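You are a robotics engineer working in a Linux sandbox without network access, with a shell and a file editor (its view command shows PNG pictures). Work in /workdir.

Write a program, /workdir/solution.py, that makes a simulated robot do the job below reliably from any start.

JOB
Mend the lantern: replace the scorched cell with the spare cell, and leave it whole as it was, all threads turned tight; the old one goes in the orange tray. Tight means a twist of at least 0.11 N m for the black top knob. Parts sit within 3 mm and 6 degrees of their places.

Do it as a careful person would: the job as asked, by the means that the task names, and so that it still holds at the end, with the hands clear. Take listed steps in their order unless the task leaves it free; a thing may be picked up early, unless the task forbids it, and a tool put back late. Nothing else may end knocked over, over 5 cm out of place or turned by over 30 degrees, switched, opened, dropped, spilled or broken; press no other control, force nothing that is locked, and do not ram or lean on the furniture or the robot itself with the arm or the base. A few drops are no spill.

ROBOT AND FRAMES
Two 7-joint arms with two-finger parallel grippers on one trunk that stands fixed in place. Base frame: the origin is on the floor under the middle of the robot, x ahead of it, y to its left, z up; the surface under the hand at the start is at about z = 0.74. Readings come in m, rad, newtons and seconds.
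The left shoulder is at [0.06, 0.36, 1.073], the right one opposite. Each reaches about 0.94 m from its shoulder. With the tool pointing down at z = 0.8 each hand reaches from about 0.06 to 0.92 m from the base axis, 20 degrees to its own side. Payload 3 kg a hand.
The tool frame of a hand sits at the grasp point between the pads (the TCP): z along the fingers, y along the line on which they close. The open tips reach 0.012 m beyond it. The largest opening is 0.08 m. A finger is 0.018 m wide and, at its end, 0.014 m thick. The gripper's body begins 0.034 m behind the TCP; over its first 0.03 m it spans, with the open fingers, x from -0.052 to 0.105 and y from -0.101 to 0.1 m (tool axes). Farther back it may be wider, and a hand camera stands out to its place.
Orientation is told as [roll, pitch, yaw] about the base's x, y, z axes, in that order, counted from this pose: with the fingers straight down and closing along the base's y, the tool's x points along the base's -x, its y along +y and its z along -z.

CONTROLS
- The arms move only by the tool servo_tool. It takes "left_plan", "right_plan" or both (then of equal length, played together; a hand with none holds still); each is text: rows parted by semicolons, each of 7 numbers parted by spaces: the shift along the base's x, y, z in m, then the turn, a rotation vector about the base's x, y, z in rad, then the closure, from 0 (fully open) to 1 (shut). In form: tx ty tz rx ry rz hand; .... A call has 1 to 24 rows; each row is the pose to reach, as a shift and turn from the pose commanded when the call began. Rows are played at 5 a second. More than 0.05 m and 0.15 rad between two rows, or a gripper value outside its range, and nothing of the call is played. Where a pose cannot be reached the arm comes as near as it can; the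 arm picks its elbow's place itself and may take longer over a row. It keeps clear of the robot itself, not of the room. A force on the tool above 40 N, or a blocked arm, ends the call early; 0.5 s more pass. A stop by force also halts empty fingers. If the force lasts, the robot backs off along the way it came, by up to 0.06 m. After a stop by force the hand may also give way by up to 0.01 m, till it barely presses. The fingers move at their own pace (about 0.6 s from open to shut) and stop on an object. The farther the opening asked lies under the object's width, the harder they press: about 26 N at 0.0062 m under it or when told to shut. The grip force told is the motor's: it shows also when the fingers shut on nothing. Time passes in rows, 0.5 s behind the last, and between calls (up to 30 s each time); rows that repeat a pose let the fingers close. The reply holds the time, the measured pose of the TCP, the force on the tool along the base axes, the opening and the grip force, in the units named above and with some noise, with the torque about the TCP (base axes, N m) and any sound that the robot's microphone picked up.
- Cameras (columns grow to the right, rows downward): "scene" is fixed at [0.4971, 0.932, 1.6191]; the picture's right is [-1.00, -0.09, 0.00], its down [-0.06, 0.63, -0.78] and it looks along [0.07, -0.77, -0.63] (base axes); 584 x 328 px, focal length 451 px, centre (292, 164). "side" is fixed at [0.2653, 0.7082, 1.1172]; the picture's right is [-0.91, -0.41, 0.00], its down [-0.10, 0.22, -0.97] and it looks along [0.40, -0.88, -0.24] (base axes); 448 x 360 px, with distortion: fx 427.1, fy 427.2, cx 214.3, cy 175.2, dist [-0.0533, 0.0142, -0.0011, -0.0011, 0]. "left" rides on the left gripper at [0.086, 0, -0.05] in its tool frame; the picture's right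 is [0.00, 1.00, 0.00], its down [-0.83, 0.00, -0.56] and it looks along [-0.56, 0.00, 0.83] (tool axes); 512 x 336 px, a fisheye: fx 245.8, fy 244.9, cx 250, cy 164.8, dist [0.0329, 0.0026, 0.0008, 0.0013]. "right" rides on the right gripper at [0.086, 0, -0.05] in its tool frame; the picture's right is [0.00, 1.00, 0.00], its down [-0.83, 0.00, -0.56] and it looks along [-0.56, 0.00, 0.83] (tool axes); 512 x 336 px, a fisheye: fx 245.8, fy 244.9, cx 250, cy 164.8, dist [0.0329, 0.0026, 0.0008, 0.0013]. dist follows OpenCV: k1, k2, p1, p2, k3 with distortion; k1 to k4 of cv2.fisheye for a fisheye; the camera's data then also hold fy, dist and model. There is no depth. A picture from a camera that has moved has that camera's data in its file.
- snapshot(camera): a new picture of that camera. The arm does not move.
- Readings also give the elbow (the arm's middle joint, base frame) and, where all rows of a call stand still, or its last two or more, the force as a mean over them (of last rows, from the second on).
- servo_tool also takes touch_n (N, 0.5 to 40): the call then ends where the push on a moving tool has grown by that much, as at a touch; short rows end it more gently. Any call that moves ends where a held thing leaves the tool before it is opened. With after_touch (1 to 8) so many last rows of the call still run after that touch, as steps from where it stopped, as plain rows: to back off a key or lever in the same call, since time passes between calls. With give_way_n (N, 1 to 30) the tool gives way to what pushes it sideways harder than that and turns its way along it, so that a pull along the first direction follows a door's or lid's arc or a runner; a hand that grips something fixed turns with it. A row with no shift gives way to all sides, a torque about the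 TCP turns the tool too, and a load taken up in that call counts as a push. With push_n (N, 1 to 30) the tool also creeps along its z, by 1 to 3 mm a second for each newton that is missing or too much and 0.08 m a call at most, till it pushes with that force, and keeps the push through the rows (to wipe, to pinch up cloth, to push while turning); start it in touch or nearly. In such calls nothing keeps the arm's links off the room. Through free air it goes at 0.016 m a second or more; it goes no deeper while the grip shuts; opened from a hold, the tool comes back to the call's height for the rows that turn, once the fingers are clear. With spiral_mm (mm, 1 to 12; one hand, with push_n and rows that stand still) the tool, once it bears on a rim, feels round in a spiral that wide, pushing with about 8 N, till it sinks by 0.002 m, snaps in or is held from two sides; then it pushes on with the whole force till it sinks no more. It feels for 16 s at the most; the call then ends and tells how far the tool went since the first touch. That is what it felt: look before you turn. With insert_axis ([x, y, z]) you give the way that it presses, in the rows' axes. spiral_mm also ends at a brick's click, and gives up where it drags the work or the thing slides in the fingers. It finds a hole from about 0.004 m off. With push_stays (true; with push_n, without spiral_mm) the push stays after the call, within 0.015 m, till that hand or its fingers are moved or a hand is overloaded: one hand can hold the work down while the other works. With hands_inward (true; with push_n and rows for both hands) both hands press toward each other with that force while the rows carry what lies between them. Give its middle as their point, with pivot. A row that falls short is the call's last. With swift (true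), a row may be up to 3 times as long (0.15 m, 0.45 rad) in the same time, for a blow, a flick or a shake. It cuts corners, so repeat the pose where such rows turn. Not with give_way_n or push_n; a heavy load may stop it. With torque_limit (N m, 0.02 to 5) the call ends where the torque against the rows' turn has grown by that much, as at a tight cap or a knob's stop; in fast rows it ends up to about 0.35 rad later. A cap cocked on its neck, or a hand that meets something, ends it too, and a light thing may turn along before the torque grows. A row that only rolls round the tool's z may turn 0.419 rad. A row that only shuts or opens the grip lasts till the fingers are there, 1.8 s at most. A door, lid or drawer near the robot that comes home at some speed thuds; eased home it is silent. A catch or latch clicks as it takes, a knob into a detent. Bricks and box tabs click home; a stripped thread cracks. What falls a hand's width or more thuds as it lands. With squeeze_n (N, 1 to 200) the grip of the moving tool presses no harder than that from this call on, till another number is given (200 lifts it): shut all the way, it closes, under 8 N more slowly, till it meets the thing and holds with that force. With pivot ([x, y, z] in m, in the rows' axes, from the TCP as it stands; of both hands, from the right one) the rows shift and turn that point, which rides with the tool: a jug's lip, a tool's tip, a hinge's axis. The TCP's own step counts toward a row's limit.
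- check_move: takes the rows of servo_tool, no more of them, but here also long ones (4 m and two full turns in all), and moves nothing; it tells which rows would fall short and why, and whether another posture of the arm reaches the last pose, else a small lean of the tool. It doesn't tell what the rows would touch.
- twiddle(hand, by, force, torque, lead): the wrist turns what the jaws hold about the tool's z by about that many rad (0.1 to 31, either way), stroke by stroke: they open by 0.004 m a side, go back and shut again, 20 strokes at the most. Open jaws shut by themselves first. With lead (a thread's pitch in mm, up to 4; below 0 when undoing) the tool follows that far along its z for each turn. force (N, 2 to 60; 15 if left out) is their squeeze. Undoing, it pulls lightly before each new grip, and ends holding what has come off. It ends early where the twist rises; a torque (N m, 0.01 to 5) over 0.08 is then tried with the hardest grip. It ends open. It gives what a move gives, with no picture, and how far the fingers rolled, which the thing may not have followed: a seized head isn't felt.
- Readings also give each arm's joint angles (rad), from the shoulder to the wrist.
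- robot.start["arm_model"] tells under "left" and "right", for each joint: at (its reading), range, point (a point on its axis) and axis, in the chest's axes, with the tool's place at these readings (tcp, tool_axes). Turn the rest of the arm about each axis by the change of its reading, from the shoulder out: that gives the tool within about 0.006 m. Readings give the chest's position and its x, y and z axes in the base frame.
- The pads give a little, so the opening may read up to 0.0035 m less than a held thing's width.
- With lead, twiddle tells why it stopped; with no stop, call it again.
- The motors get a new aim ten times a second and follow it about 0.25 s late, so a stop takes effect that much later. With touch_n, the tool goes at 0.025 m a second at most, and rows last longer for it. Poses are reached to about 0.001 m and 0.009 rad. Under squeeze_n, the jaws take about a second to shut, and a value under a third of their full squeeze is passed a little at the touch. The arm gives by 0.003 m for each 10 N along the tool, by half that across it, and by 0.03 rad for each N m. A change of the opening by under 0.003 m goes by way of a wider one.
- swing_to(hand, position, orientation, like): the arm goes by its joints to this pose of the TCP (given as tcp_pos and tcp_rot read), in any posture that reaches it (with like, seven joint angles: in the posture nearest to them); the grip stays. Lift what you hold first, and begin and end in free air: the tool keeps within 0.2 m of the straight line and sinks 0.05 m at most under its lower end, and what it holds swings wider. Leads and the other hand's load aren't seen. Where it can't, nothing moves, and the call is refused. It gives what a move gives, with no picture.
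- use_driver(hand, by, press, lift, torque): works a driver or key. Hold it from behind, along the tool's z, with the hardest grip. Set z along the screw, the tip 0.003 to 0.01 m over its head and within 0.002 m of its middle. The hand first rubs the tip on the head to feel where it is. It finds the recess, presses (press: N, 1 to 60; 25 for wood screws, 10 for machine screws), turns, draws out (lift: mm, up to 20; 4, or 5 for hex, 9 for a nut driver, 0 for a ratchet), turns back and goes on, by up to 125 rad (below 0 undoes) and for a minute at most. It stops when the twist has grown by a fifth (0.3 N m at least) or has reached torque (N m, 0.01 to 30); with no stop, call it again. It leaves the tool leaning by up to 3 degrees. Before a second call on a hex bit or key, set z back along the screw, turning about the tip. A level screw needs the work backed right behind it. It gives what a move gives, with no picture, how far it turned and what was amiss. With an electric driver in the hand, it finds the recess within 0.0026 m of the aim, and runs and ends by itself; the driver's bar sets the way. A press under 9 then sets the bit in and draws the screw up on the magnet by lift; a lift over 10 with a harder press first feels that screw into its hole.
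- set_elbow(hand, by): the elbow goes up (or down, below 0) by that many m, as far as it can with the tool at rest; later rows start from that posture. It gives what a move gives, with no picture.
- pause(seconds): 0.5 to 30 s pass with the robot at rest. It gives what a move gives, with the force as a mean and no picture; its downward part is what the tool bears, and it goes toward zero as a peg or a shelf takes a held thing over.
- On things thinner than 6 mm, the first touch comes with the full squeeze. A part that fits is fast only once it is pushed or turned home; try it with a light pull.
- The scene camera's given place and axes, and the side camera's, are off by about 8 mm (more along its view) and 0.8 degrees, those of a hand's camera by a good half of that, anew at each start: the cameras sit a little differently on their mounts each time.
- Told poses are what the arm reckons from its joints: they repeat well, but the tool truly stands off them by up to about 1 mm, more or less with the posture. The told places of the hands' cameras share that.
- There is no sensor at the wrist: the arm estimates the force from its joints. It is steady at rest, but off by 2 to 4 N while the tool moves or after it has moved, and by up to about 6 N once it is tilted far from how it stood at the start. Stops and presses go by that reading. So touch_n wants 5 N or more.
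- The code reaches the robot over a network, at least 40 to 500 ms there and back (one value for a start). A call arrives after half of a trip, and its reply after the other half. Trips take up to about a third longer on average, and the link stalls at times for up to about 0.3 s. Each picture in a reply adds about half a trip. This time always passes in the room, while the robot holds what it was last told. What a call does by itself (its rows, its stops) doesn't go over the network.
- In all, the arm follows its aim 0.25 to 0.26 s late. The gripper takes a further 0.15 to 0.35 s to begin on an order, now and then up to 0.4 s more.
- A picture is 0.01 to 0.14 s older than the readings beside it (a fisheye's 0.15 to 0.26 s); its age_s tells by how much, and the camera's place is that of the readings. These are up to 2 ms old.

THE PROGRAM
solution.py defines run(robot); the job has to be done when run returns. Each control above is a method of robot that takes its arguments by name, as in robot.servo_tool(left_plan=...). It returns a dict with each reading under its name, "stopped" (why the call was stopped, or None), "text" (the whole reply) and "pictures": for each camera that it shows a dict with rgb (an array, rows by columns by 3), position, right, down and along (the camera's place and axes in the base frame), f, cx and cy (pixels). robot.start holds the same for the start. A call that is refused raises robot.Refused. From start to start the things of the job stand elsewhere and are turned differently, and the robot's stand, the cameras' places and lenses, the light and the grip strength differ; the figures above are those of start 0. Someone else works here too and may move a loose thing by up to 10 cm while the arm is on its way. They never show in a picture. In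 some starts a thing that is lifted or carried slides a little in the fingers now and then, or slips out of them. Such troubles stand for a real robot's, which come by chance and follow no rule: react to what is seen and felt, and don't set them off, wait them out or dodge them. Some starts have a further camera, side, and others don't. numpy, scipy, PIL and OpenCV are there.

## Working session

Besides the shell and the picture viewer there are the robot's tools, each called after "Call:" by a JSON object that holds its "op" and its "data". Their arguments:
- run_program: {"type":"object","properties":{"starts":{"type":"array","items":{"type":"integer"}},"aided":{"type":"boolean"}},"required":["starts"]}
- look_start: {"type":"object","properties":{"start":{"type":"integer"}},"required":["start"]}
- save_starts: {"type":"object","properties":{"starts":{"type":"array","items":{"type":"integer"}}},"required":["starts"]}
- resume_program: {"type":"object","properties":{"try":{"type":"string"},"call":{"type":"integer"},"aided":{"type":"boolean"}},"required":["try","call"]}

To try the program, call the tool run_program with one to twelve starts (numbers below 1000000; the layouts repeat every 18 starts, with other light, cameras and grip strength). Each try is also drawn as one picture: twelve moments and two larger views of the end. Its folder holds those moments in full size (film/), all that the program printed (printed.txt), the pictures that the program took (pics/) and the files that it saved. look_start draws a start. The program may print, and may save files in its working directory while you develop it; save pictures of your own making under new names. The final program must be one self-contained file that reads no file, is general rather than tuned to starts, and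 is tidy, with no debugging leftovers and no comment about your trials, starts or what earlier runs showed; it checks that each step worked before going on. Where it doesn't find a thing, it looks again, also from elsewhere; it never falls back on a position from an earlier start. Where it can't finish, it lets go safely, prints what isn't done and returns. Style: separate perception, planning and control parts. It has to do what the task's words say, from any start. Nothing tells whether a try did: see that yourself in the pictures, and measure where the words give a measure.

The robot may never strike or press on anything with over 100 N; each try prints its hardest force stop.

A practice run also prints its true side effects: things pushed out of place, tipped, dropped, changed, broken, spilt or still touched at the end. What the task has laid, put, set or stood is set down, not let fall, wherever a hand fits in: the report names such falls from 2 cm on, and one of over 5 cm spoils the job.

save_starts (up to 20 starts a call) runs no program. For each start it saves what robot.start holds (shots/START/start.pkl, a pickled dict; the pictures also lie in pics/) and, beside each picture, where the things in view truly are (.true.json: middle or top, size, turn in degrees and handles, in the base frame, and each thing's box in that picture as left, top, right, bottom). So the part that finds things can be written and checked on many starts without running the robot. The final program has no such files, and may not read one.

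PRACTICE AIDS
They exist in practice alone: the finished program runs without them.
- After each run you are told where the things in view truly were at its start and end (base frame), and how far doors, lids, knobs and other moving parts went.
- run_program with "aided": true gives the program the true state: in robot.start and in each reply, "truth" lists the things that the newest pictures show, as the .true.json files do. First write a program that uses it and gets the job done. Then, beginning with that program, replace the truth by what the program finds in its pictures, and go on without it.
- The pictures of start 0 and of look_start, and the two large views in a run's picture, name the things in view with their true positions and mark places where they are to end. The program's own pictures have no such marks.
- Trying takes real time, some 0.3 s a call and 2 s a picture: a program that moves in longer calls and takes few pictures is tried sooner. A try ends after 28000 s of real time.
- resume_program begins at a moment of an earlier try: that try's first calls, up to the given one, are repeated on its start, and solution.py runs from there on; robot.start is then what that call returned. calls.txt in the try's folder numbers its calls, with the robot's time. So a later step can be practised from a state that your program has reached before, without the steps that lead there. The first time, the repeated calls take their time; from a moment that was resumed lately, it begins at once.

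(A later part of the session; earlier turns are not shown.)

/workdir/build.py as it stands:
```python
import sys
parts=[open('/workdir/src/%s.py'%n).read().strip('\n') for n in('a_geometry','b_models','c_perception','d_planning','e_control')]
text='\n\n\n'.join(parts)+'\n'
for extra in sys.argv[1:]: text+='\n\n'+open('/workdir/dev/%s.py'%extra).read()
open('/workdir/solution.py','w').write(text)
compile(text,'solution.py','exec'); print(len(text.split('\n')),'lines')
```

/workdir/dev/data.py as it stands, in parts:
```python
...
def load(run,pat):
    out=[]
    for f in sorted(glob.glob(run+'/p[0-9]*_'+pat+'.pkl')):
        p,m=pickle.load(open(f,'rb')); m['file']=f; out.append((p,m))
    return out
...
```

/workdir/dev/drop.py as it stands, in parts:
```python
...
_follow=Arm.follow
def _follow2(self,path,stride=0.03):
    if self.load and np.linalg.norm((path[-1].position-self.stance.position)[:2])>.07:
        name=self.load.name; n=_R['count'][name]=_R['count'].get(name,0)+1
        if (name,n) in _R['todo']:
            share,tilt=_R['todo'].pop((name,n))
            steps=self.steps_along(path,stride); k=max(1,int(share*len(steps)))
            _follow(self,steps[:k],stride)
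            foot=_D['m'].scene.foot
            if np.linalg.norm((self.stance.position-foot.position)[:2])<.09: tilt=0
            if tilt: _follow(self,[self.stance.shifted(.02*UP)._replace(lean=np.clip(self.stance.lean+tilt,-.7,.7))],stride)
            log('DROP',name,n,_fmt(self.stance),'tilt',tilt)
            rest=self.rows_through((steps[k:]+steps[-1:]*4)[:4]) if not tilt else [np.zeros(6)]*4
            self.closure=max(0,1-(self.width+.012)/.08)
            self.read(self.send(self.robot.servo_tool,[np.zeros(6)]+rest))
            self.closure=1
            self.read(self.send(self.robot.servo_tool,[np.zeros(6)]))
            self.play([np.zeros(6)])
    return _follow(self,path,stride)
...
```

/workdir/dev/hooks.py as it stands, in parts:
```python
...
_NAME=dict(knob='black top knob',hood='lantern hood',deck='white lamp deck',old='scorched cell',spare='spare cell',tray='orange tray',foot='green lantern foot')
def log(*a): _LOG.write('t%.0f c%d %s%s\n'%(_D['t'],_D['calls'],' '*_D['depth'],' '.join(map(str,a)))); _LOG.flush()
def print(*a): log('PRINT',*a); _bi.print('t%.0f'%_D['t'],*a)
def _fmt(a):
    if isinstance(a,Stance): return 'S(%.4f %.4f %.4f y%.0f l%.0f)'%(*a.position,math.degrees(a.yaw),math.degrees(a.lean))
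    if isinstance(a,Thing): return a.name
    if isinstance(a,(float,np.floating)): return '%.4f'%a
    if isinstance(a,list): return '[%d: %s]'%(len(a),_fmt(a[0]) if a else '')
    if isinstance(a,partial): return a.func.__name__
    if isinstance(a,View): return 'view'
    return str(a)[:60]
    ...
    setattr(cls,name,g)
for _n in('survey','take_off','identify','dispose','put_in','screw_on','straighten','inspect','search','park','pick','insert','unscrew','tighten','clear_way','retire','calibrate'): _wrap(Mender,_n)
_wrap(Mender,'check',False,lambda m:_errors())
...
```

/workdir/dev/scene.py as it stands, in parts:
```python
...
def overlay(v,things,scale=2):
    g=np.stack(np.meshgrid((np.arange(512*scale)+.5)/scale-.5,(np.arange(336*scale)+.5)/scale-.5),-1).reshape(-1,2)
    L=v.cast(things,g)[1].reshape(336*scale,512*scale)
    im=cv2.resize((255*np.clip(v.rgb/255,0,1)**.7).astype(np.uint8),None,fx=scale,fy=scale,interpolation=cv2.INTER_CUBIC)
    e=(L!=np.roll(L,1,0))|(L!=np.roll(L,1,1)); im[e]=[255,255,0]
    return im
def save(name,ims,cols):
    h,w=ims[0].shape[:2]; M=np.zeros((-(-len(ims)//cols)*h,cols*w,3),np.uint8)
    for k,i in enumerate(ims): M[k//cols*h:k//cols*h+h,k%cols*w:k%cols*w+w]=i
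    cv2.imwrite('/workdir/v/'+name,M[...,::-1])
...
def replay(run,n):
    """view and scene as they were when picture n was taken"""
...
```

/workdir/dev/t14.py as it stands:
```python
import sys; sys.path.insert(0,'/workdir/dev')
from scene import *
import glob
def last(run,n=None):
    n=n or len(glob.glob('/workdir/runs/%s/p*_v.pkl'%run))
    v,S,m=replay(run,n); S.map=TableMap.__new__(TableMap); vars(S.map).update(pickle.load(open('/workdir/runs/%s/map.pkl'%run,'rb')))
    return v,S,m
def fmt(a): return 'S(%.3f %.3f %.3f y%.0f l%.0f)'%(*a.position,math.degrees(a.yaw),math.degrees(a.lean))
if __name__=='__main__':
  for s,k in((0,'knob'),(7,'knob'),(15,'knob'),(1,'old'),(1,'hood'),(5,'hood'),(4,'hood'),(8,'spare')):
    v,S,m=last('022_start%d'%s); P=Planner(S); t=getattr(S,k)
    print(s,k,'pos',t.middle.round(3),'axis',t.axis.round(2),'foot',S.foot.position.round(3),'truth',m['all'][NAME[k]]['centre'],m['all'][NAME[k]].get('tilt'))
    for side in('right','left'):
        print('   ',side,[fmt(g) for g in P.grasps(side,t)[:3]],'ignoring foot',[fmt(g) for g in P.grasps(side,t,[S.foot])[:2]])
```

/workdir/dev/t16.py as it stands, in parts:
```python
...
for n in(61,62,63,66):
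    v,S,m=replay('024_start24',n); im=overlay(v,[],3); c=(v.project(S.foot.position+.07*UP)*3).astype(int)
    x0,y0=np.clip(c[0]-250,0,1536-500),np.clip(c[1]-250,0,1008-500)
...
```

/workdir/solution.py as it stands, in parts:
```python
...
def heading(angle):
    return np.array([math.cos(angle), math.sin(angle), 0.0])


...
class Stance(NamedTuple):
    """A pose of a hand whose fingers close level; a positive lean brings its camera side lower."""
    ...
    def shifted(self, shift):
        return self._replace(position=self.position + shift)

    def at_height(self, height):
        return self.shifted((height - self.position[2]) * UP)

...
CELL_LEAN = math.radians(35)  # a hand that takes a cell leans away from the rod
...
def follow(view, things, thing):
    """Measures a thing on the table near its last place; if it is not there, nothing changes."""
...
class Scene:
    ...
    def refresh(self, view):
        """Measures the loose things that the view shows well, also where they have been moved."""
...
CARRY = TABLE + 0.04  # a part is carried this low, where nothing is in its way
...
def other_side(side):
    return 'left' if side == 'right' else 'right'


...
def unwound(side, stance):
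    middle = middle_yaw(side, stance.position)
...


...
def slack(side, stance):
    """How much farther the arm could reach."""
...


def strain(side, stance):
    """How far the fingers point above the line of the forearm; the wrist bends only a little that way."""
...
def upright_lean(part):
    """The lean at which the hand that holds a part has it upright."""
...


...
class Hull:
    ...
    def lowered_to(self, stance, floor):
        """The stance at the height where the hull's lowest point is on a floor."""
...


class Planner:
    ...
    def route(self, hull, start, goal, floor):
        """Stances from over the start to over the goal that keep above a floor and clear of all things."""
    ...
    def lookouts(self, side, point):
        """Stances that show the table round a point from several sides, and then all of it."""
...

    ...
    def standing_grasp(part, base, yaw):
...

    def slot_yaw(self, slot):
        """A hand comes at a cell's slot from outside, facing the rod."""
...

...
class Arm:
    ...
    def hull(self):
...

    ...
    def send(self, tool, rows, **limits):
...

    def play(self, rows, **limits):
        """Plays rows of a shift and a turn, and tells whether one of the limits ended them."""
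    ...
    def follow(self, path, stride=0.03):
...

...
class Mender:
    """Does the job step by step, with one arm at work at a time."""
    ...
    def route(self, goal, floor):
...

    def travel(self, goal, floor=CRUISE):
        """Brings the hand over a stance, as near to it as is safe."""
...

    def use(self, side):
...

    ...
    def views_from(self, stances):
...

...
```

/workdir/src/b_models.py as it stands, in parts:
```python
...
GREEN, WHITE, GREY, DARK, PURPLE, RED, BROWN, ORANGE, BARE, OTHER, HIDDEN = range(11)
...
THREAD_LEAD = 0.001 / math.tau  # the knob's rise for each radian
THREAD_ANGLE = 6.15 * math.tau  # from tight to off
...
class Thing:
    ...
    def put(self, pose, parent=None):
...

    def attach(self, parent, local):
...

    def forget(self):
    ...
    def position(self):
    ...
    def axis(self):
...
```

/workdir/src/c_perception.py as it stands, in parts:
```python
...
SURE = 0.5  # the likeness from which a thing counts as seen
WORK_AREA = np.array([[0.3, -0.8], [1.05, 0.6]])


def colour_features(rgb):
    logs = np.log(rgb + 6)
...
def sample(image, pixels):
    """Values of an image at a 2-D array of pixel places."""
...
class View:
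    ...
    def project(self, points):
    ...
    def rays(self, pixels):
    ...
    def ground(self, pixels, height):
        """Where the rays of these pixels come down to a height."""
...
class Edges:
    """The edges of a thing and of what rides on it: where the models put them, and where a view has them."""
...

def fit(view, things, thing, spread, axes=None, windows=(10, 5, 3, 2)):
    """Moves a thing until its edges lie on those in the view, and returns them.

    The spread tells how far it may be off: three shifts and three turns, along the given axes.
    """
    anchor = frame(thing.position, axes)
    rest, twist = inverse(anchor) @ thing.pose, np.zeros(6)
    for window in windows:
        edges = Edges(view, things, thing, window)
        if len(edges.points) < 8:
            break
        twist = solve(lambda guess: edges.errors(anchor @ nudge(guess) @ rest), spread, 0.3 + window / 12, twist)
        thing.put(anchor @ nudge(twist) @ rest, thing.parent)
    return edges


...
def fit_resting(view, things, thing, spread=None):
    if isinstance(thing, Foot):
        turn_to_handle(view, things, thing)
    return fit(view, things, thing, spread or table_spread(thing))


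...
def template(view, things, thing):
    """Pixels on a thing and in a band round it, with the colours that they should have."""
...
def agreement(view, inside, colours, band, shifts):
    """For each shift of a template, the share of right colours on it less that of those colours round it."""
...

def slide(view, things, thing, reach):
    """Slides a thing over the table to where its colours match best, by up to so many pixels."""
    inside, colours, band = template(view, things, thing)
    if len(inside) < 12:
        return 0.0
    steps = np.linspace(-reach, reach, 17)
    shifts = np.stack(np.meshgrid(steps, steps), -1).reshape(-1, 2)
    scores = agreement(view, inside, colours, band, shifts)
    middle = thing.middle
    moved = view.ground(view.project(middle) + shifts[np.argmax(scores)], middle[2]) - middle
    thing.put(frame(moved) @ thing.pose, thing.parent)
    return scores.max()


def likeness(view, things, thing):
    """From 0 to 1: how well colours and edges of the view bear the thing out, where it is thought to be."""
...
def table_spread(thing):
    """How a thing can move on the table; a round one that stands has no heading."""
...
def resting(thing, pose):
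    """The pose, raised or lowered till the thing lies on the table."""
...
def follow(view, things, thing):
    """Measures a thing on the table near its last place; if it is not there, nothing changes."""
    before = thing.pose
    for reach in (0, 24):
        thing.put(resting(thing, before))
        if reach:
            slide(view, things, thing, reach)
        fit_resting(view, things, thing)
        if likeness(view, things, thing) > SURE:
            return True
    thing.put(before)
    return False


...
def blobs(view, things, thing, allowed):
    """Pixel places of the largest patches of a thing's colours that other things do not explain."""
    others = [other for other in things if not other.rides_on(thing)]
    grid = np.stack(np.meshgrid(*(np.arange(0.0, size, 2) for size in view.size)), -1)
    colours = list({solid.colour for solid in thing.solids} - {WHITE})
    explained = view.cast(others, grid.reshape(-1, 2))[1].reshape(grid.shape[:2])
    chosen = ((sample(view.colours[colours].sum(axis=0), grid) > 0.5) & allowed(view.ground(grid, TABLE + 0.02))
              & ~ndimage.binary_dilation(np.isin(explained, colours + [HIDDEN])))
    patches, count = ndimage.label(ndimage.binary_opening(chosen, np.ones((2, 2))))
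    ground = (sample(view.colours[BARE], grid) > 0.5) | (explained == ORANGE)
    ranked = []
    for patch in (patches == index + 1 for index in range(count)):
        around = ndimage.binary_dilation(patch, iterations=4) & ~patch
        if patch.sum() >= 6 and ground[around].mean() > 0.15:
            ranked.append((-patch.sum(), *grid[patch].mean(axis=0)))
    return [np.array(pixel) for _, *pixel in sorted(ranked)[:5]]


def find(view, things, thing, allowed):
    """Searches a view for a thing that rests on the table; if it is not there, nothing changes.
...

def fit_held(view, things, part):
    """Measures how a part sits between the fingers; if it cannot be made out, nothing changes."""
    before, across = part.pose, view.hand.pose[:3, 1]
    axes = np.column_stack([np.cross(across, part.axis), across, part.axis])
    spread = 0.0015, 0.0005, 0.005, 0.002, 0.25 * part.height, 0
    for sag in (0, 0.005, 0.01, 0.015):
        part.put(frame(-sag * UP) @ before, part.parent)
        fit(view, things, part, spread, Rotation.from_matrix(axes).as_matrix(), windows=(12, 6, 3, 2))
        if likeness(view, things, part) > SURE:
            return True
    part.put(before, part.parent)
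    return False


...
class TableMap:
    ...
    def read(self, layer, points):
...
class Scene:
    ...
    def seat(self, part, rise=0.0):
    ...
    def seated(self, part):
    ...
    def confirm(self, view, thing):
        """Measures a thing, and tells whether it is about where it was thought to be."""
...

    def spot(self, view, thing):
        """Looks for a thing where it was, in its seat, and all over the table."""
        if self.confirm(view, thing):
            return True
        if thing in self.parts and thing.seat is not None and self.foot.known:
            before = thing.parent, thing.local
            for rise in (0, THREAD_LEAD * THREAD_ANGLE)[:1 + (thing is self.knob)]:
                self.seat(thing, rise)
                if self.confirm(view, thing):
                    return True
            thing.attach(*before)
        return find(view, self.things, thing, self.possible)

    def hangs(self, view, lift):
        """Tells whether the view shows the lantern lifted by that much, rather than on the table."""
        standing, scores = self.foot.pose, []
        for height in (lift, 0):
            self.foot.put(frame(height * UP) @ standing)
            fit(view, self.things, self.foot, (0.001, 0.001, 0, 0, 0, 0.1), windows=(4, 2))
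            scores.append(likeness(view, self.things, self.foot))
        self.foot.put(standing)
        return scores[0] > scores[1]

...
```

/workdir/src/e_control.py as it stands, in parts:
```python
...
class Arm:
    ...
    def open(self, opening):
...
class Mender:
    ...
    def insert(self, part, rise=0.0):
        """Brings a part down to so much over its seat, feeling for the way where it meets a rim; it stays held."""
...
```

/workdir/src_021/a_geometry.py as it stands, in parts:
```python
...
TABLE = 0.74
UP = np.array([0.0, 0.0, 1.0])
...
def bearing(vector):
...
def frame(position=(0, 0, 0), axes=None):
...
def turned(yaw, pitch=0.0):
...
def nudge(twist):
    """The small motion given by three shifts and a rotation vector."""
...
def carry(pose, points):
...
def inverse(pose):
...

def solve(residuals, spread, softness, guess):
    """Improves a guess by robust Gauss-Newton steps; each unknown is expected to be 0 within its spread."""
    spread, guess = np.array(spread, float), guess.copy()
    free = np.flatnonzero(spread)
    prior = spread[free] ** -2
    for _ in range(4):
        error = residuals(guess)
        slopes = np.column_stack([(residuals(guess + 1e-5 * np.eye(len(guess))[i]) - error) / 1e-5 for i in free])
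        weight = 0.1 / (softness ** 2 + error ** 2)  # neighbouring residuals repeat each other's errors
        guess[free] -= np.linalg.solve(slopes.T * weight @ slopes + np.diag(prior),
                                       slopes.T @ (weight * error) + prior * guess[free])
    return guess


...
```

View /workdir/v/left4.png

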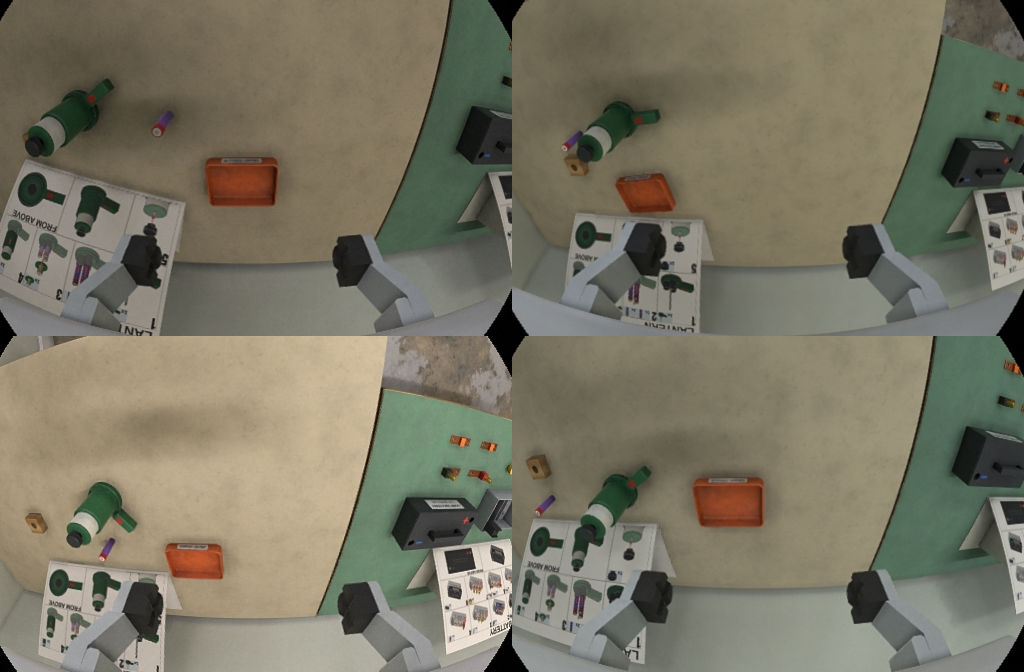

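```bash
cd /workdir && cp -r src src_024 && python - <<'E'
import re
def sub(path,old,new,count=1):
    s=open(path).read(); assert s.count(old)>=1,(path,old); assert count!=1 or s.count(old)==1,(path,old,s.count(old))
    open(path,'w').write(s.replace(old,new))
P='src/c_perception.py'
sub(P,'''def fit(view, things, thing, spread, axes=None, windows=(10, 5, 3, 2)):
    """Moves a thing until its edges lie on those in the view, and returns them.

    The spread tells how far it may be off: three shifts and three turns, along the given axes.
    """
    anchor = frame(thing.position, axes)
    rest, twist = inverse(anchor) @ thing.pose, np.zeros(6)
    for window in windows:
        edges = Edges(view, things, thing, window)
        if len(edges.points) < 8:
            break
        twist = solve(lambda guess: edges.errors(anchor @ nudge(guess) @ rest), spread, 0.3 + window / 12, twist)
        thing.put(anchor @ nudge(twist) @ rest, thing.parent)
    return edges
''','''def fit(views, things, thing, spread, axes=None, windows=(10, 5, 3, 2)):
    """Moves a thing until its edges lie on those in the views, and returns the edges of each view.

    The spread tells how far it may be off: three shifts and three turns, along the given axes.
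    """
    anchor = frame(thing.position, axes)
    rest, twist = inverse(anchor) @ thing.pose, np.zeros(6)

    def errors(guess):
        return np.concatenate([edges.errors(anchor @ nudge(guess) @ rest) for edges in matches])

    for window in windows:
        matches = [Edges(view, things, thing, window) for view in views]
        if sum(len(edges.points) for edges in matches) < 8:
            break
        twist = solve(errors, spread, 0.3 + window / 12, twist)
        thing.put(anchor @ nudge(twist) @ rest, thing.parent)
    return matches
''')
sub(P,"    return fit(view, things, thing, spread or table_spread(thing))","    return fit([view], things, thing, spread or table_spread(thing))[0]")
sub(P,"        fit(view, things, part, spread, Rot","        fit([view], things, part, spread, Rot")
sub(P,"            fit(view, self.things, self.foot,","            fit([view], self.things, self.foot,")
sub(P,'''def slide(view, things, thing, reach):
    """Slides a thing over the table to where its colours match best, by up to so many pixels."""
    inside, colours, band = template(view, things, thing)
    if len(inside) < 12:
        return 0.0
    steps = np.linspace(-reach, reach, 17)
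    shifts = np.stack(np.meshgrid(steps, steps), -1).reshape(-1, 2)
    scores = agreement(view, inside, colours, band, shifts)
    middle = thing.middle
    moved = view.ground(view.project(middle) + shifts[np.argmax(scores)], middle[2]) - middle
    thing.put(frame(moved) @ thing.pose, thing.parent)
    return scores.max()
''','''def shift_to_match(views, things, thing, shifts):
    """Moves a thing by the shift at which its colours match the views best, and returns how well they do."""
    middle, scores = thing.middle, -1e-3 * np.linalg.norm(shifts, axis=1)
    for view in views:
        inside, colours, band = template(view, things, thing)
        if len(inside) >= 12:
            scores += agreement(view, inside, colours, band, view.project(middle + shifts) - view.project(middle))
    thing.put(frame(shifts[np.argmax(scores)]) @ thing.pose, thing.parent)
    return scores.max() / len(views)


def slide(view, things, thing, reach):
    """Slides a thing over the table to where its colours match best, by up to so many pixels."""
    middle = thing.middle
    return shift_to_match([view], things, thing, view.ground(view.project(middle) + lattice(reach, 17, 2), middle[2]) - middle)
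''')
sub(P,'''    """Measures a thing on the table near its last place; if it is not there, nothing changes."""
    before = thing.pose
    for reach in (0, 24):
        thing.put(resting(thing, before))
''','''    """Measures a thing near its last place and at its last height; if it is not there, nothing changes."""
    before = thing.pose
    on_table = resting(thing, before)
    for reach in (0, 24):
        thing.put(on_table if abs(on_table[2, 3] - before[2, 3]) < 0.003 else before)
''')
sub(P,"    ground = (sample(view.colours[BARE], grid) > 0.5) | (explained == ORANGE)","    ground = (sample(view.colours[BARE], grid) > 0.5) | ~np.isin(explained, (OTHER, HIDDEN))")
sub(P,'''def fit_held(view, things, part):''','''def support(views, things, part):
    """How well the two views that show a part best bear it out, if each may place it a little differently."""
    pose, scores = part.pose, []
    for view in views:
        fit([view], things, part, (0.001, 0.001, 0.001, 0, 0, 0), windows=(4, 2))
        scores.append(likeness(view, things, part))
        part.put(pose, part.parent)
    return sorted(scores)[-2]


def sightings(views, things, part, allowed):
    """Points at which the rays of two views meet that go through patches of a part's colours."""
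    sights = [(view, view.rays(pixel)) for view in views for pixel in blobs(view, things, part, allowed)[:3]]
    points = []
    for (view, ray), (other, other_ray) in itertools.combinations(sights, 2):
        eye, other_eye = view.pose[:3, 3], other.pose[:3, 3]
        lengths = np.linalg.lstsq(np.column_stack([ray, -other_ray]), other_eye - eye, rcond=None)[0]
        first, second = eye + lengths[0] * ray, other_eye + lengths[1] * other_ray
        point = (first + second) / 2
        if (view is not other and np.linalg.norm(first - second) < 0.03 and -0.01 < point[2] - TABLE < 0.16
                and all(np.linalg.norm(point - known) > 0.02 for known in points)):
            points.append(point)
    return points[:4]


def settle_on_table(part):
    """Makes a pose exact that is about one of standing or lying on the table, and tells whether it is."""
    tilt = min((tilt for _, tilt in part.rests), key=lambda rest: abs(rest - math.acos(np.clip(part.axis[2], -1, 1))))
    axes = turned(bearing(part.axis), tilt)
    pose = resting(part, frame(part.middle - axes[:, 2] * part.height / 2, axes))
    ends = np.outer((0, part.height), UP)
    if np.abs(carry(pose, ends) - carry(part.pose, ends)).max() > 0.003:
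        return False
    part.put(pose)
    return True


def study(views, things, part, allowed):
    """Searches several views for a part, however it has come to rest; if it is not there, nothing changes."""
    before = part.parent, part.local
    part.put(frame())
    guesses = []
    for point, axes in itertools.product(sightings(views, things, part, allowed), ATTITUDES):
        part.put(frame(point - axes[:, 2] * part.solids[0].high / 2, axes))
        guesses.append((shift_to_match(views, things, part, lattice(0.015, 7, 3)), part.pose))
    best = SURE, None
    for _, pose in sorted(guesses, key=lambda guess: -guess[0])[:8]:
        part.put(pose)
        shift_to_match(views, things, part, lattice(0.006, 7, 3))
        fit(views, things, part, (0.01, 0.01, 0.01, 0.3, 0.3, 0), pose[:3, :3], windows=(10, 7, 5, 3, 2))
        odds = 1 if settle_on_table(part) else 0.9 * (resting(part, part.pose)[2, 3] < part.position[2] + 0.003)
        best = max(best, (odds * support(views, things, part), part.pose), key=lambda found: found[0])
    part.attach(*(before if best[1] is None else (None, best[1])))
    return best[1] is not None


def fit_held(view, things, part):''')
sub(P,'''WORK_AREA = np.array([[0.3, -0.8], [1.05, 0.6]])
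''','''WORK_AREA = np.array([[0.3, -0.8], [1.05, 0.6]])
ATTITUDES = [turned(math.tau * index / count, math.radians(tilt))  # of a round part, all over the sphere
             for tilt, count in zip(range(0, 181, 30), (1, 6, 10, 12, 10, 6, 1)) for index in range(count)]
''')
sub(P,'''    def spot(self, view, thing):
        """Looks for a thing where it was, in its seat, and all over the table."""
        if self.confirm(view, thing):
            return True
        if thing in self.parts and thing.seat is not None and self.foot.known:
            before = thing.parent, thing.local
            for rise in (0, THREAD_LEAD * THREAD_ANGLE)[:1 + (thing is self.knob)]:
                self.seat(thing, rise)
                if self.confirm(view, thing):
                    return True
            thing.attach(*before)
        return find(view, self.things, thing, self.possible)
''','''    def spot(self, view, thing):
        """Looks for a thing where it was, and all over the table."""
        return self.confirm(view, thing) or find(view, self.things, thing, self.possible)

    def trace(self, views, part):
        """Looks for a part where it was, in its seat, and anywhere else; two views have to agree."""
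        if len(views) < 2:
            return False
        if part.known and support(views, self.things, part) > SURE:
            return True
        if part.seat is not None and self.foot.known:
            before = part.parent, part.local
            for rise in (0, THREAD_LEAD * THREAD_ANGLE)[:1 + (part is self.knob)]:
                self.seat(part, rise)
                if support(views, self.things, part) > SURE:
                    return True
            part.attach(*before)
        return study(views, self.things, part, self.possible)
''')
sub('src/a_geometry.py','''def solve(residuals''','''def lattice(reach, count, dimensions):
    """Evenly spaced points round the origin, so many along each axis."""
    return np.array(list(itertools.product(np.linspace(-reach, reach, count), repeat=dimensions)))


def solve(residuals''')
E
cd dev && cat > t17.py <<'E'
# study on recorded views
import sys; sys.path.insert(0,'/workdir/dev')
from t14 import *
import time
def test(run,ns,k,show=None):
    v,S,m=last(run,ns[-1]); t=getattr(S,k); t.forget()
    views=[replay(run,n)[0] for n in ns]
    t0=time.time(); ok=S.trace(views,t); a=m['all'][NAME[k]]
    if ok: print(run,ns,k,'err',((t.middle-a['centre'])*1e3).round(1),'tilt %.0f/%s'%(math.degrees(math.acos(min(1,t.axis[2]))),a.get('tilt')),'support %.2f'%support(views,S.things,t),'seated',S.seated(t),'%.1fs'%(time.time()-t0))
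    else: print(run,ns,k,'NOT FOUND %.1fs'%(time.time()-t0))
    if show: save(show,[overlay(x,S.things) for x in views],2)
    return S,t
if __name__=='__main__':
    test('024_start24',[62,63],'old','t17.png')
E
python t17.py; cd ..; grep -n "look p\|search\|Trouble" runs/022_start0/log.txt | tail -32 | cut -c1-150
```

```text
024_start24 [62, 63] old err [ 15.  -11.  -25.9] tilt 113/9 support 0.75 seated False 3.6s
341:t670 c473      look p103 right S(0.4079 0.2055 0.9159 y58 l-0)
344:t683 c478      look p104 right S(0.4073 0.2046 0.8072 y58 l0)
348:t695 c487      look p105 right S(0.4080 0.2058 0.7974 y58 l0)
352:t699 c490     look p106 right S(0.5427 -0.1159 0.9059 y100 l0)
356:t703 c493     look p107 right S(0.5434 -0.1155 0.8967 y101 l0)
359:t707 c498     look p108 right S(0.5437 -0.1159 0.8954 y100 l0)
365:t716 c506    look p109 right S(0.5430 -0.1148 0.8871 y-72 l-0)
367:t720 c508    look p110 right S(0.5430 -0.1145 0.8871 y184 l-0)
369:t724 c512 PRINT Trouble: the fingers have missed the knob.
371:t726 c513  search knob
372:t732 c517     look p111 right S(0.5099 -0.1332 0.9511 y27 l-9)
373:t732 c517  search knob -> None knob[-3.4 -4.3 -0.2] tilt0/180 old[2.5 3.7 -4.2] tilt90/90 foot[-0.8 -0.7] y-1/-140 cpu1.2
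376:t732 c517    search knob
377:t735 c520       look p112 right S(0.5030 -0.0768 0.9516 y33 l-9)
378:t735 c520    search knob -> None knob[-3.5 -3.3 -0.2] tilt0/180 old[2.5 3.7 -4.2] tilt90/90 foot[-0.8 -0.8] y-0/-140 cpu0.3
379:t735 c520 PRINT Trouble: no hand can get at the knob.
383:t735 c520    search knob
384:t736 c523       look p113 right S(0.5031 -0.0759 0.9528 y33 l-9)
385:t736 c523    search knob -> None knob[-3.8 -3.6 -0.2] tilt0/180 old[2.5 3.7 -4.2] tilt90/90 foot[-1. -0.9] y-1/-140 cpu0.3
386:t736 c523 PRINT Trouble: no hand can get at the knob.
390:t736 c523    search knob
391:t738 c526       look p114 right S(0.5031 -0.0760 0.9527 y33 l-9)
392:t738 c526    search knob -> None knob[-3.8 -3.5 -0.2] tilt0/180 old[2.5 3.7 -4.2] tilt90/90 foot[-1. -0.9] y-0/-140 cpu0.3
393:t738 c526 PRINT Trouble: no hand can get at the knob.
397:t738 c526    search knob
398:t740 c529       look p115 right S(0.5029 -0.0769 0.9529 y33 l-9)
399:t740 c529    search knob -> None knob[-3.8 -3.3 -0.2] tilt0/180 old[2.5 3.7 -4.2] tilt90/90 foot[-0.9 -0.8] y-0/-140 cpu0.3
400:t740 c529 PRINT Trouble: no hand can get at the knob.
404:t740 c529    search knob
405:t742 c532       look p116 right S(0.5025 -0.0754 0.9527 y33 l-8)
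406:t742 c532    search knob -> None knob[-3.6 -3.4 -0.2] tilt0/180 old[2.5 3.7 -4.2] tilt90/90 foot[-0.8 -0.8] y-0/-140 cpu0.3
407:t742 c532 PRINT Trouble: no hand can get at the knob.
```

View /workdir/v/t17.png

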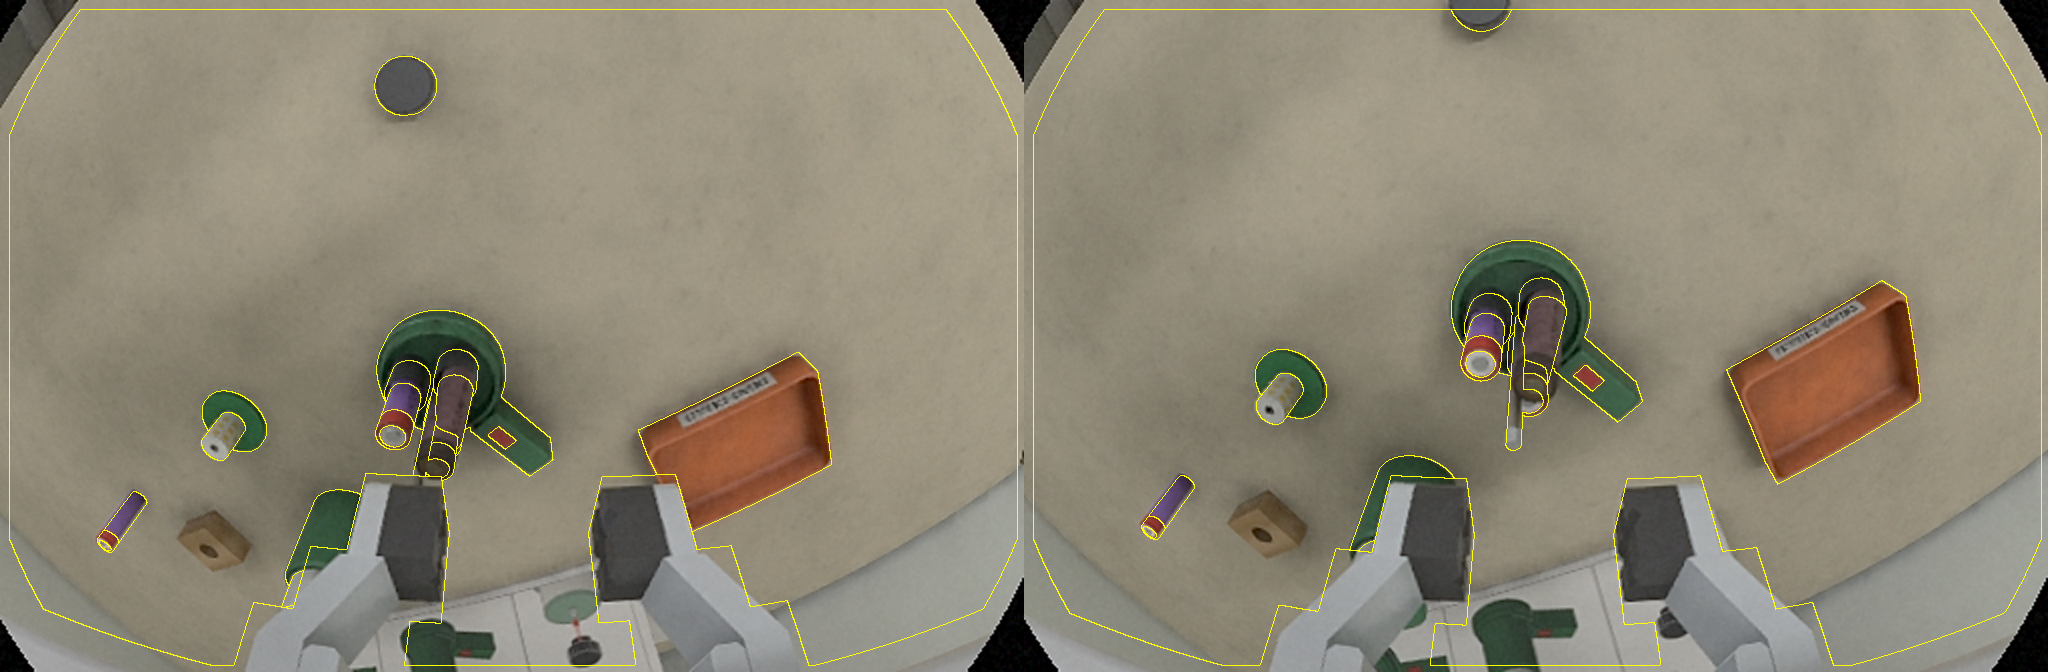

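```bash
cd /workdir && cat > dev/edit.py <<'E'
def sub(path,old,new,count=1):
    path='/workdir/src/'+dict(a='a_geometry',b='b_models',c='c_perception',d='d_planning',e='e_control')[path]+'.py'
    s=open(path).read(); assert s.count(old)==count,(path,old,s.count(old))
    open(path,'w').write(s.replace(old,new))
E
cd dev && python - <<'E'
from edit import sub
sub('c','''        return study(views, self.things, part, self.possible)''','''        return len(views) > 2 and study(views, self.things, part, self.possible)''')
sub('e','''        near = thing.middle if thing.known else self.arm.stance.position
        for side in [self.arm.side] if self.arm.load else [self.arm.side, other_side(self.arm.side)]:
            self.use(side)
            for view in self.views_from(self.planner.lookouts(side, near)):
                self.scene.refresh(view)
                if self.scene.spot(view, thing):
                    return
''','''        scene, views = self.scene, []
        near = thing.middle if thing.known else self.arm.stance.position
        for side in [self.arm.side] if self.arm.load else [self.arm.side, other_side(self.arm.side)]:
            self.use(side)
            for view in self.views_from(self.planner.lookouts(side, near)):
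                scene.refresh(view)
                views.append(view)
                if scene.trace(views[-4:], thing) if thing in scene.parts else scene.spot(view, thing):
                    return
''')
sub('e','''        self.twist = reply[self.side + '_ft_torque'][2]
''','''        self.twist = reply[self.side + '_ft_torque'][2]
        self.elbow = reply[self.side + '_elbow']
''')
sub('e','''    def settle(self, goal):''','''    def fly(self, path):
        """Follows a path through free air, after raising an elbow that has swung out toward the room."""
        if abs(self.elbow[1]) > ELBOW_ROOM:
            with suppress(self.robot.Refused):
                self.read(self.robot.set_elbow(hand=self.side, by=0.15))
        self.follow(path, 0.03)

    def settle(self, goal):''')
sub('e','''    def follow(self, path, stride=0.03):''','''    def follow(self, path, stride=0.015):''')
sub('e','''        self.follow([goal], 0.015)''','''        self.follow([goal])''')
sub('e','''distance * UP)], 0.015)''','''distance * UP)])''')
sub('e','''        self.arm.follow(self.route(goal, floor))''','''        self.arm.fly(self.route(goal, floor))''')
sub('e','''                self.arm.follow(path)''','''                self.arm.fly(path)''',2)
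sub('e','''self.arm.stance), 0.015)''','''self.arm.stance))''')
sub('e','''CARRY)[-1:], 0.015)''','''CARRY)[-1:])''')
sub('e','''arm.stance.yaw + turn)], 0.015)''','''arm.stance.yaw + turn)])''')
sub('e','''ATTEMPTS = 8
''','''ATTEMPTS = 8
ELBOW_ROOM = 0.46  # sideways from the robot's middle
''')
sub('e','''        """Notes that the part in the fingers now goes with the hand, midway between them."""
        across = self.hand.pose[:3, 1]
        part.put(frame(across * (across @ (self.stance.position - part.grip_point))) @ part.pose, self.hand)
        self.load = part
''','''        """Notes that the part in the fingers now goes with the hand, square to them and midway between them."""
        local = inverse(self.hand.pose) @ part.pose
        local = nudge(np.r_[0, 0, 0, local[1, 2] * np.cross((0, 1, 0), local[:3, 2])]) @ local
        local[1, 3] = 0
        part.attach(self.hand, local)
        self.load = part
''')
sub('e','''        proper = part.upright and abs(self.arm.stance.lean - part.lean) < 0.1
        seated = self.scene.seated(part)
''','''        stood, seated = part.upright, self.scene.seated(part)
''')
sub('e','''        return proper
''','''        return stood and abs(upright_lean(part) - part.lean) < 0.08
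''')
sub('d','''0.06 * max(0, strain(hull.side, stance) - 0.4)''','''0.15 * max(0, strain(hull.side, stance) - 0.25)''')
sub('d','''    def standing_grasp(part, base, yaw):
        return Stance(base + part.grip_height * UP - (0.003 if part.lean else 0) * heading(yaw), yaw, part.lean)
''','''    def standing_grasp(part, base, yaw, axis=UP):
        return Stance(base + part.grip_height * axis - (0.003 if part.lean else 0) * heading(yaw), yaw, part.lean)
''')
sub('d','''            options = [(self.standing_grasp(part, part.position, natural + turn)._replace(lean=lean),
                        0.005 * abs(turn) + 0.028 * (lean != part.lean)) for turn in turns for lean in (0, CELL_LEAN)]
''','''            options = [(self.standing_grasp(part, part.position, natural + turn, part.axis)._replace(lean=lean),
                        0.005 * abs(turn) + 0.028 * (lean != part.lean)) for turn in turns for lean in (0, CELL_LEAN)]
''')
sub('d','''        options = [(stance.at_height(max(stance.position[2], hull.lowered_to(stance, TABLE + 0.002).position[2])), drawback)
                   for stance, drawback in options]
''','''        options = [(stance.at_height(max(stance.position[2], hull.lowered_to(stance, TABLE + 0.002).position[2])),
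                    drawback + 0.05 * abs(stance.pose[:3, 1] @ part.axis)) for stance, drawback in options]
''')
E
cat > drop2.py <<'E'
# ---------------- forced drops near the lantern (development only) ----------------
_R={}
_init3=Mender.__init__
def _init4(self,robot):
    _init3(self,robot)
    _R['rng']=np.random.default_rng(int(abs(robot.start['left_tcp_pos'][0]*1e4+robot.start['right_tcp_pos'][1]*1e7))+_SEED)
    _R['left']=dict(_DROPS)
Mender.__init__=_init4
_SEED=0
_DROPS={'hood':1,'scorched cell':3,'spare cell':1}
def _let_go(arm,rest):
    log('DROP',arm.load.name,_fmt(arm.stance))
    arm.closure=max(0,1-(arm.width+.008)/.08)
    arm.read(arm.send(arm.robot.servo_tool,rest))
    arm.closure=1
    arm.read(arm.send(arm.robot.servo_tool,[np.zeros(6)]))
    _R['dropped']=arm.load
    arm.play([np.zeros(6)])
_pick=Mender.pick
def _pick2(self,part):
    rng=_R['rng']; arm=self.arm; foot=self.scene.foot
    r=_pick(self,part)
    if _R['left'].get(part.name,0) and abs(upright_lean(part)-part.lean)<.3:
        _R['left'][part.name]-=1
        lean=upright_lean(part)
        if part.lean:
            yaw=self.planner.slot_yaw(part.seat); out=rng.choice([rng.uniform(.003,.012),rng.uniform(.012,.04)])
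            base=carry(foot.pose,part.seat)+(part.entry+.006)*UP-out*heading(yaw)
        else:
            yaw=arm.stance.yaw; base=carry(foot.pose,part.seat)+(part.entry+.012)*UP+rng.uniform(.004,.09)*heading(rng.uniform(1.2,5.1))
        st=Stance(base,yaw,lean); st=unwound(arm.side,st.shifted(-st.pose[:3,:3]@part.local[:3,3]))
        if slack(arm.side,st)<0: return r
        far=st.shifted(-.03*heading(yaw)) if part.lean else st
        self.travel(far,CARRY); arm.follow([far,st])
        _let_go(arm,[np.zeros(6)]*2+[[*(-.012*k*heading(yaw)+.004*k*UP),0,0,0] for k in(1,2,3)] if part.lean else [np.zeros(6)]*3)
    return r
Mender.pick=_pick2
_search=Mender.search
def _search2(self,thing):
    if _R.pop('dropped',None) is thing:
        near=self.arm.stance.position; first=_D['n']+1; back=self.arm.stance
        for v in self.views_from(self.planner.lookouts(self.arm.side,near)): self.scene.refresh(v)
        a=_D['truth'][_NAME[[k for k in _NAME if getattr(self.scene,k) is thing][0]]]
        log('DATA',thing.name,first,_D['n'],a['centre'],a.get('tilt'),'r %.3f'%np.linalg.norm(np.array(a['centre'][:2])-self.scene.foot.position[:2]))
        self.travel(back)
    return _search(self,thing)
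Mender.search=_search2
_steps=Mender.steps
Mender.steps=lambda self:_steps(self)[:7]
E
cd .. && sed -i "s/'clear_way','retire','calibrate')/'clear_way','retire','calibrate')/" dev/hooks.py && sed -i 's/def _follow2(self,path,stride=0.03)/def _follow2(self,path,stride=0.015)/' dev/drop.py && python build.py hooks drop2 && python -m pyflakes solution.py
```

```text
2056 lines
python3.13: No module named pyflakes
```

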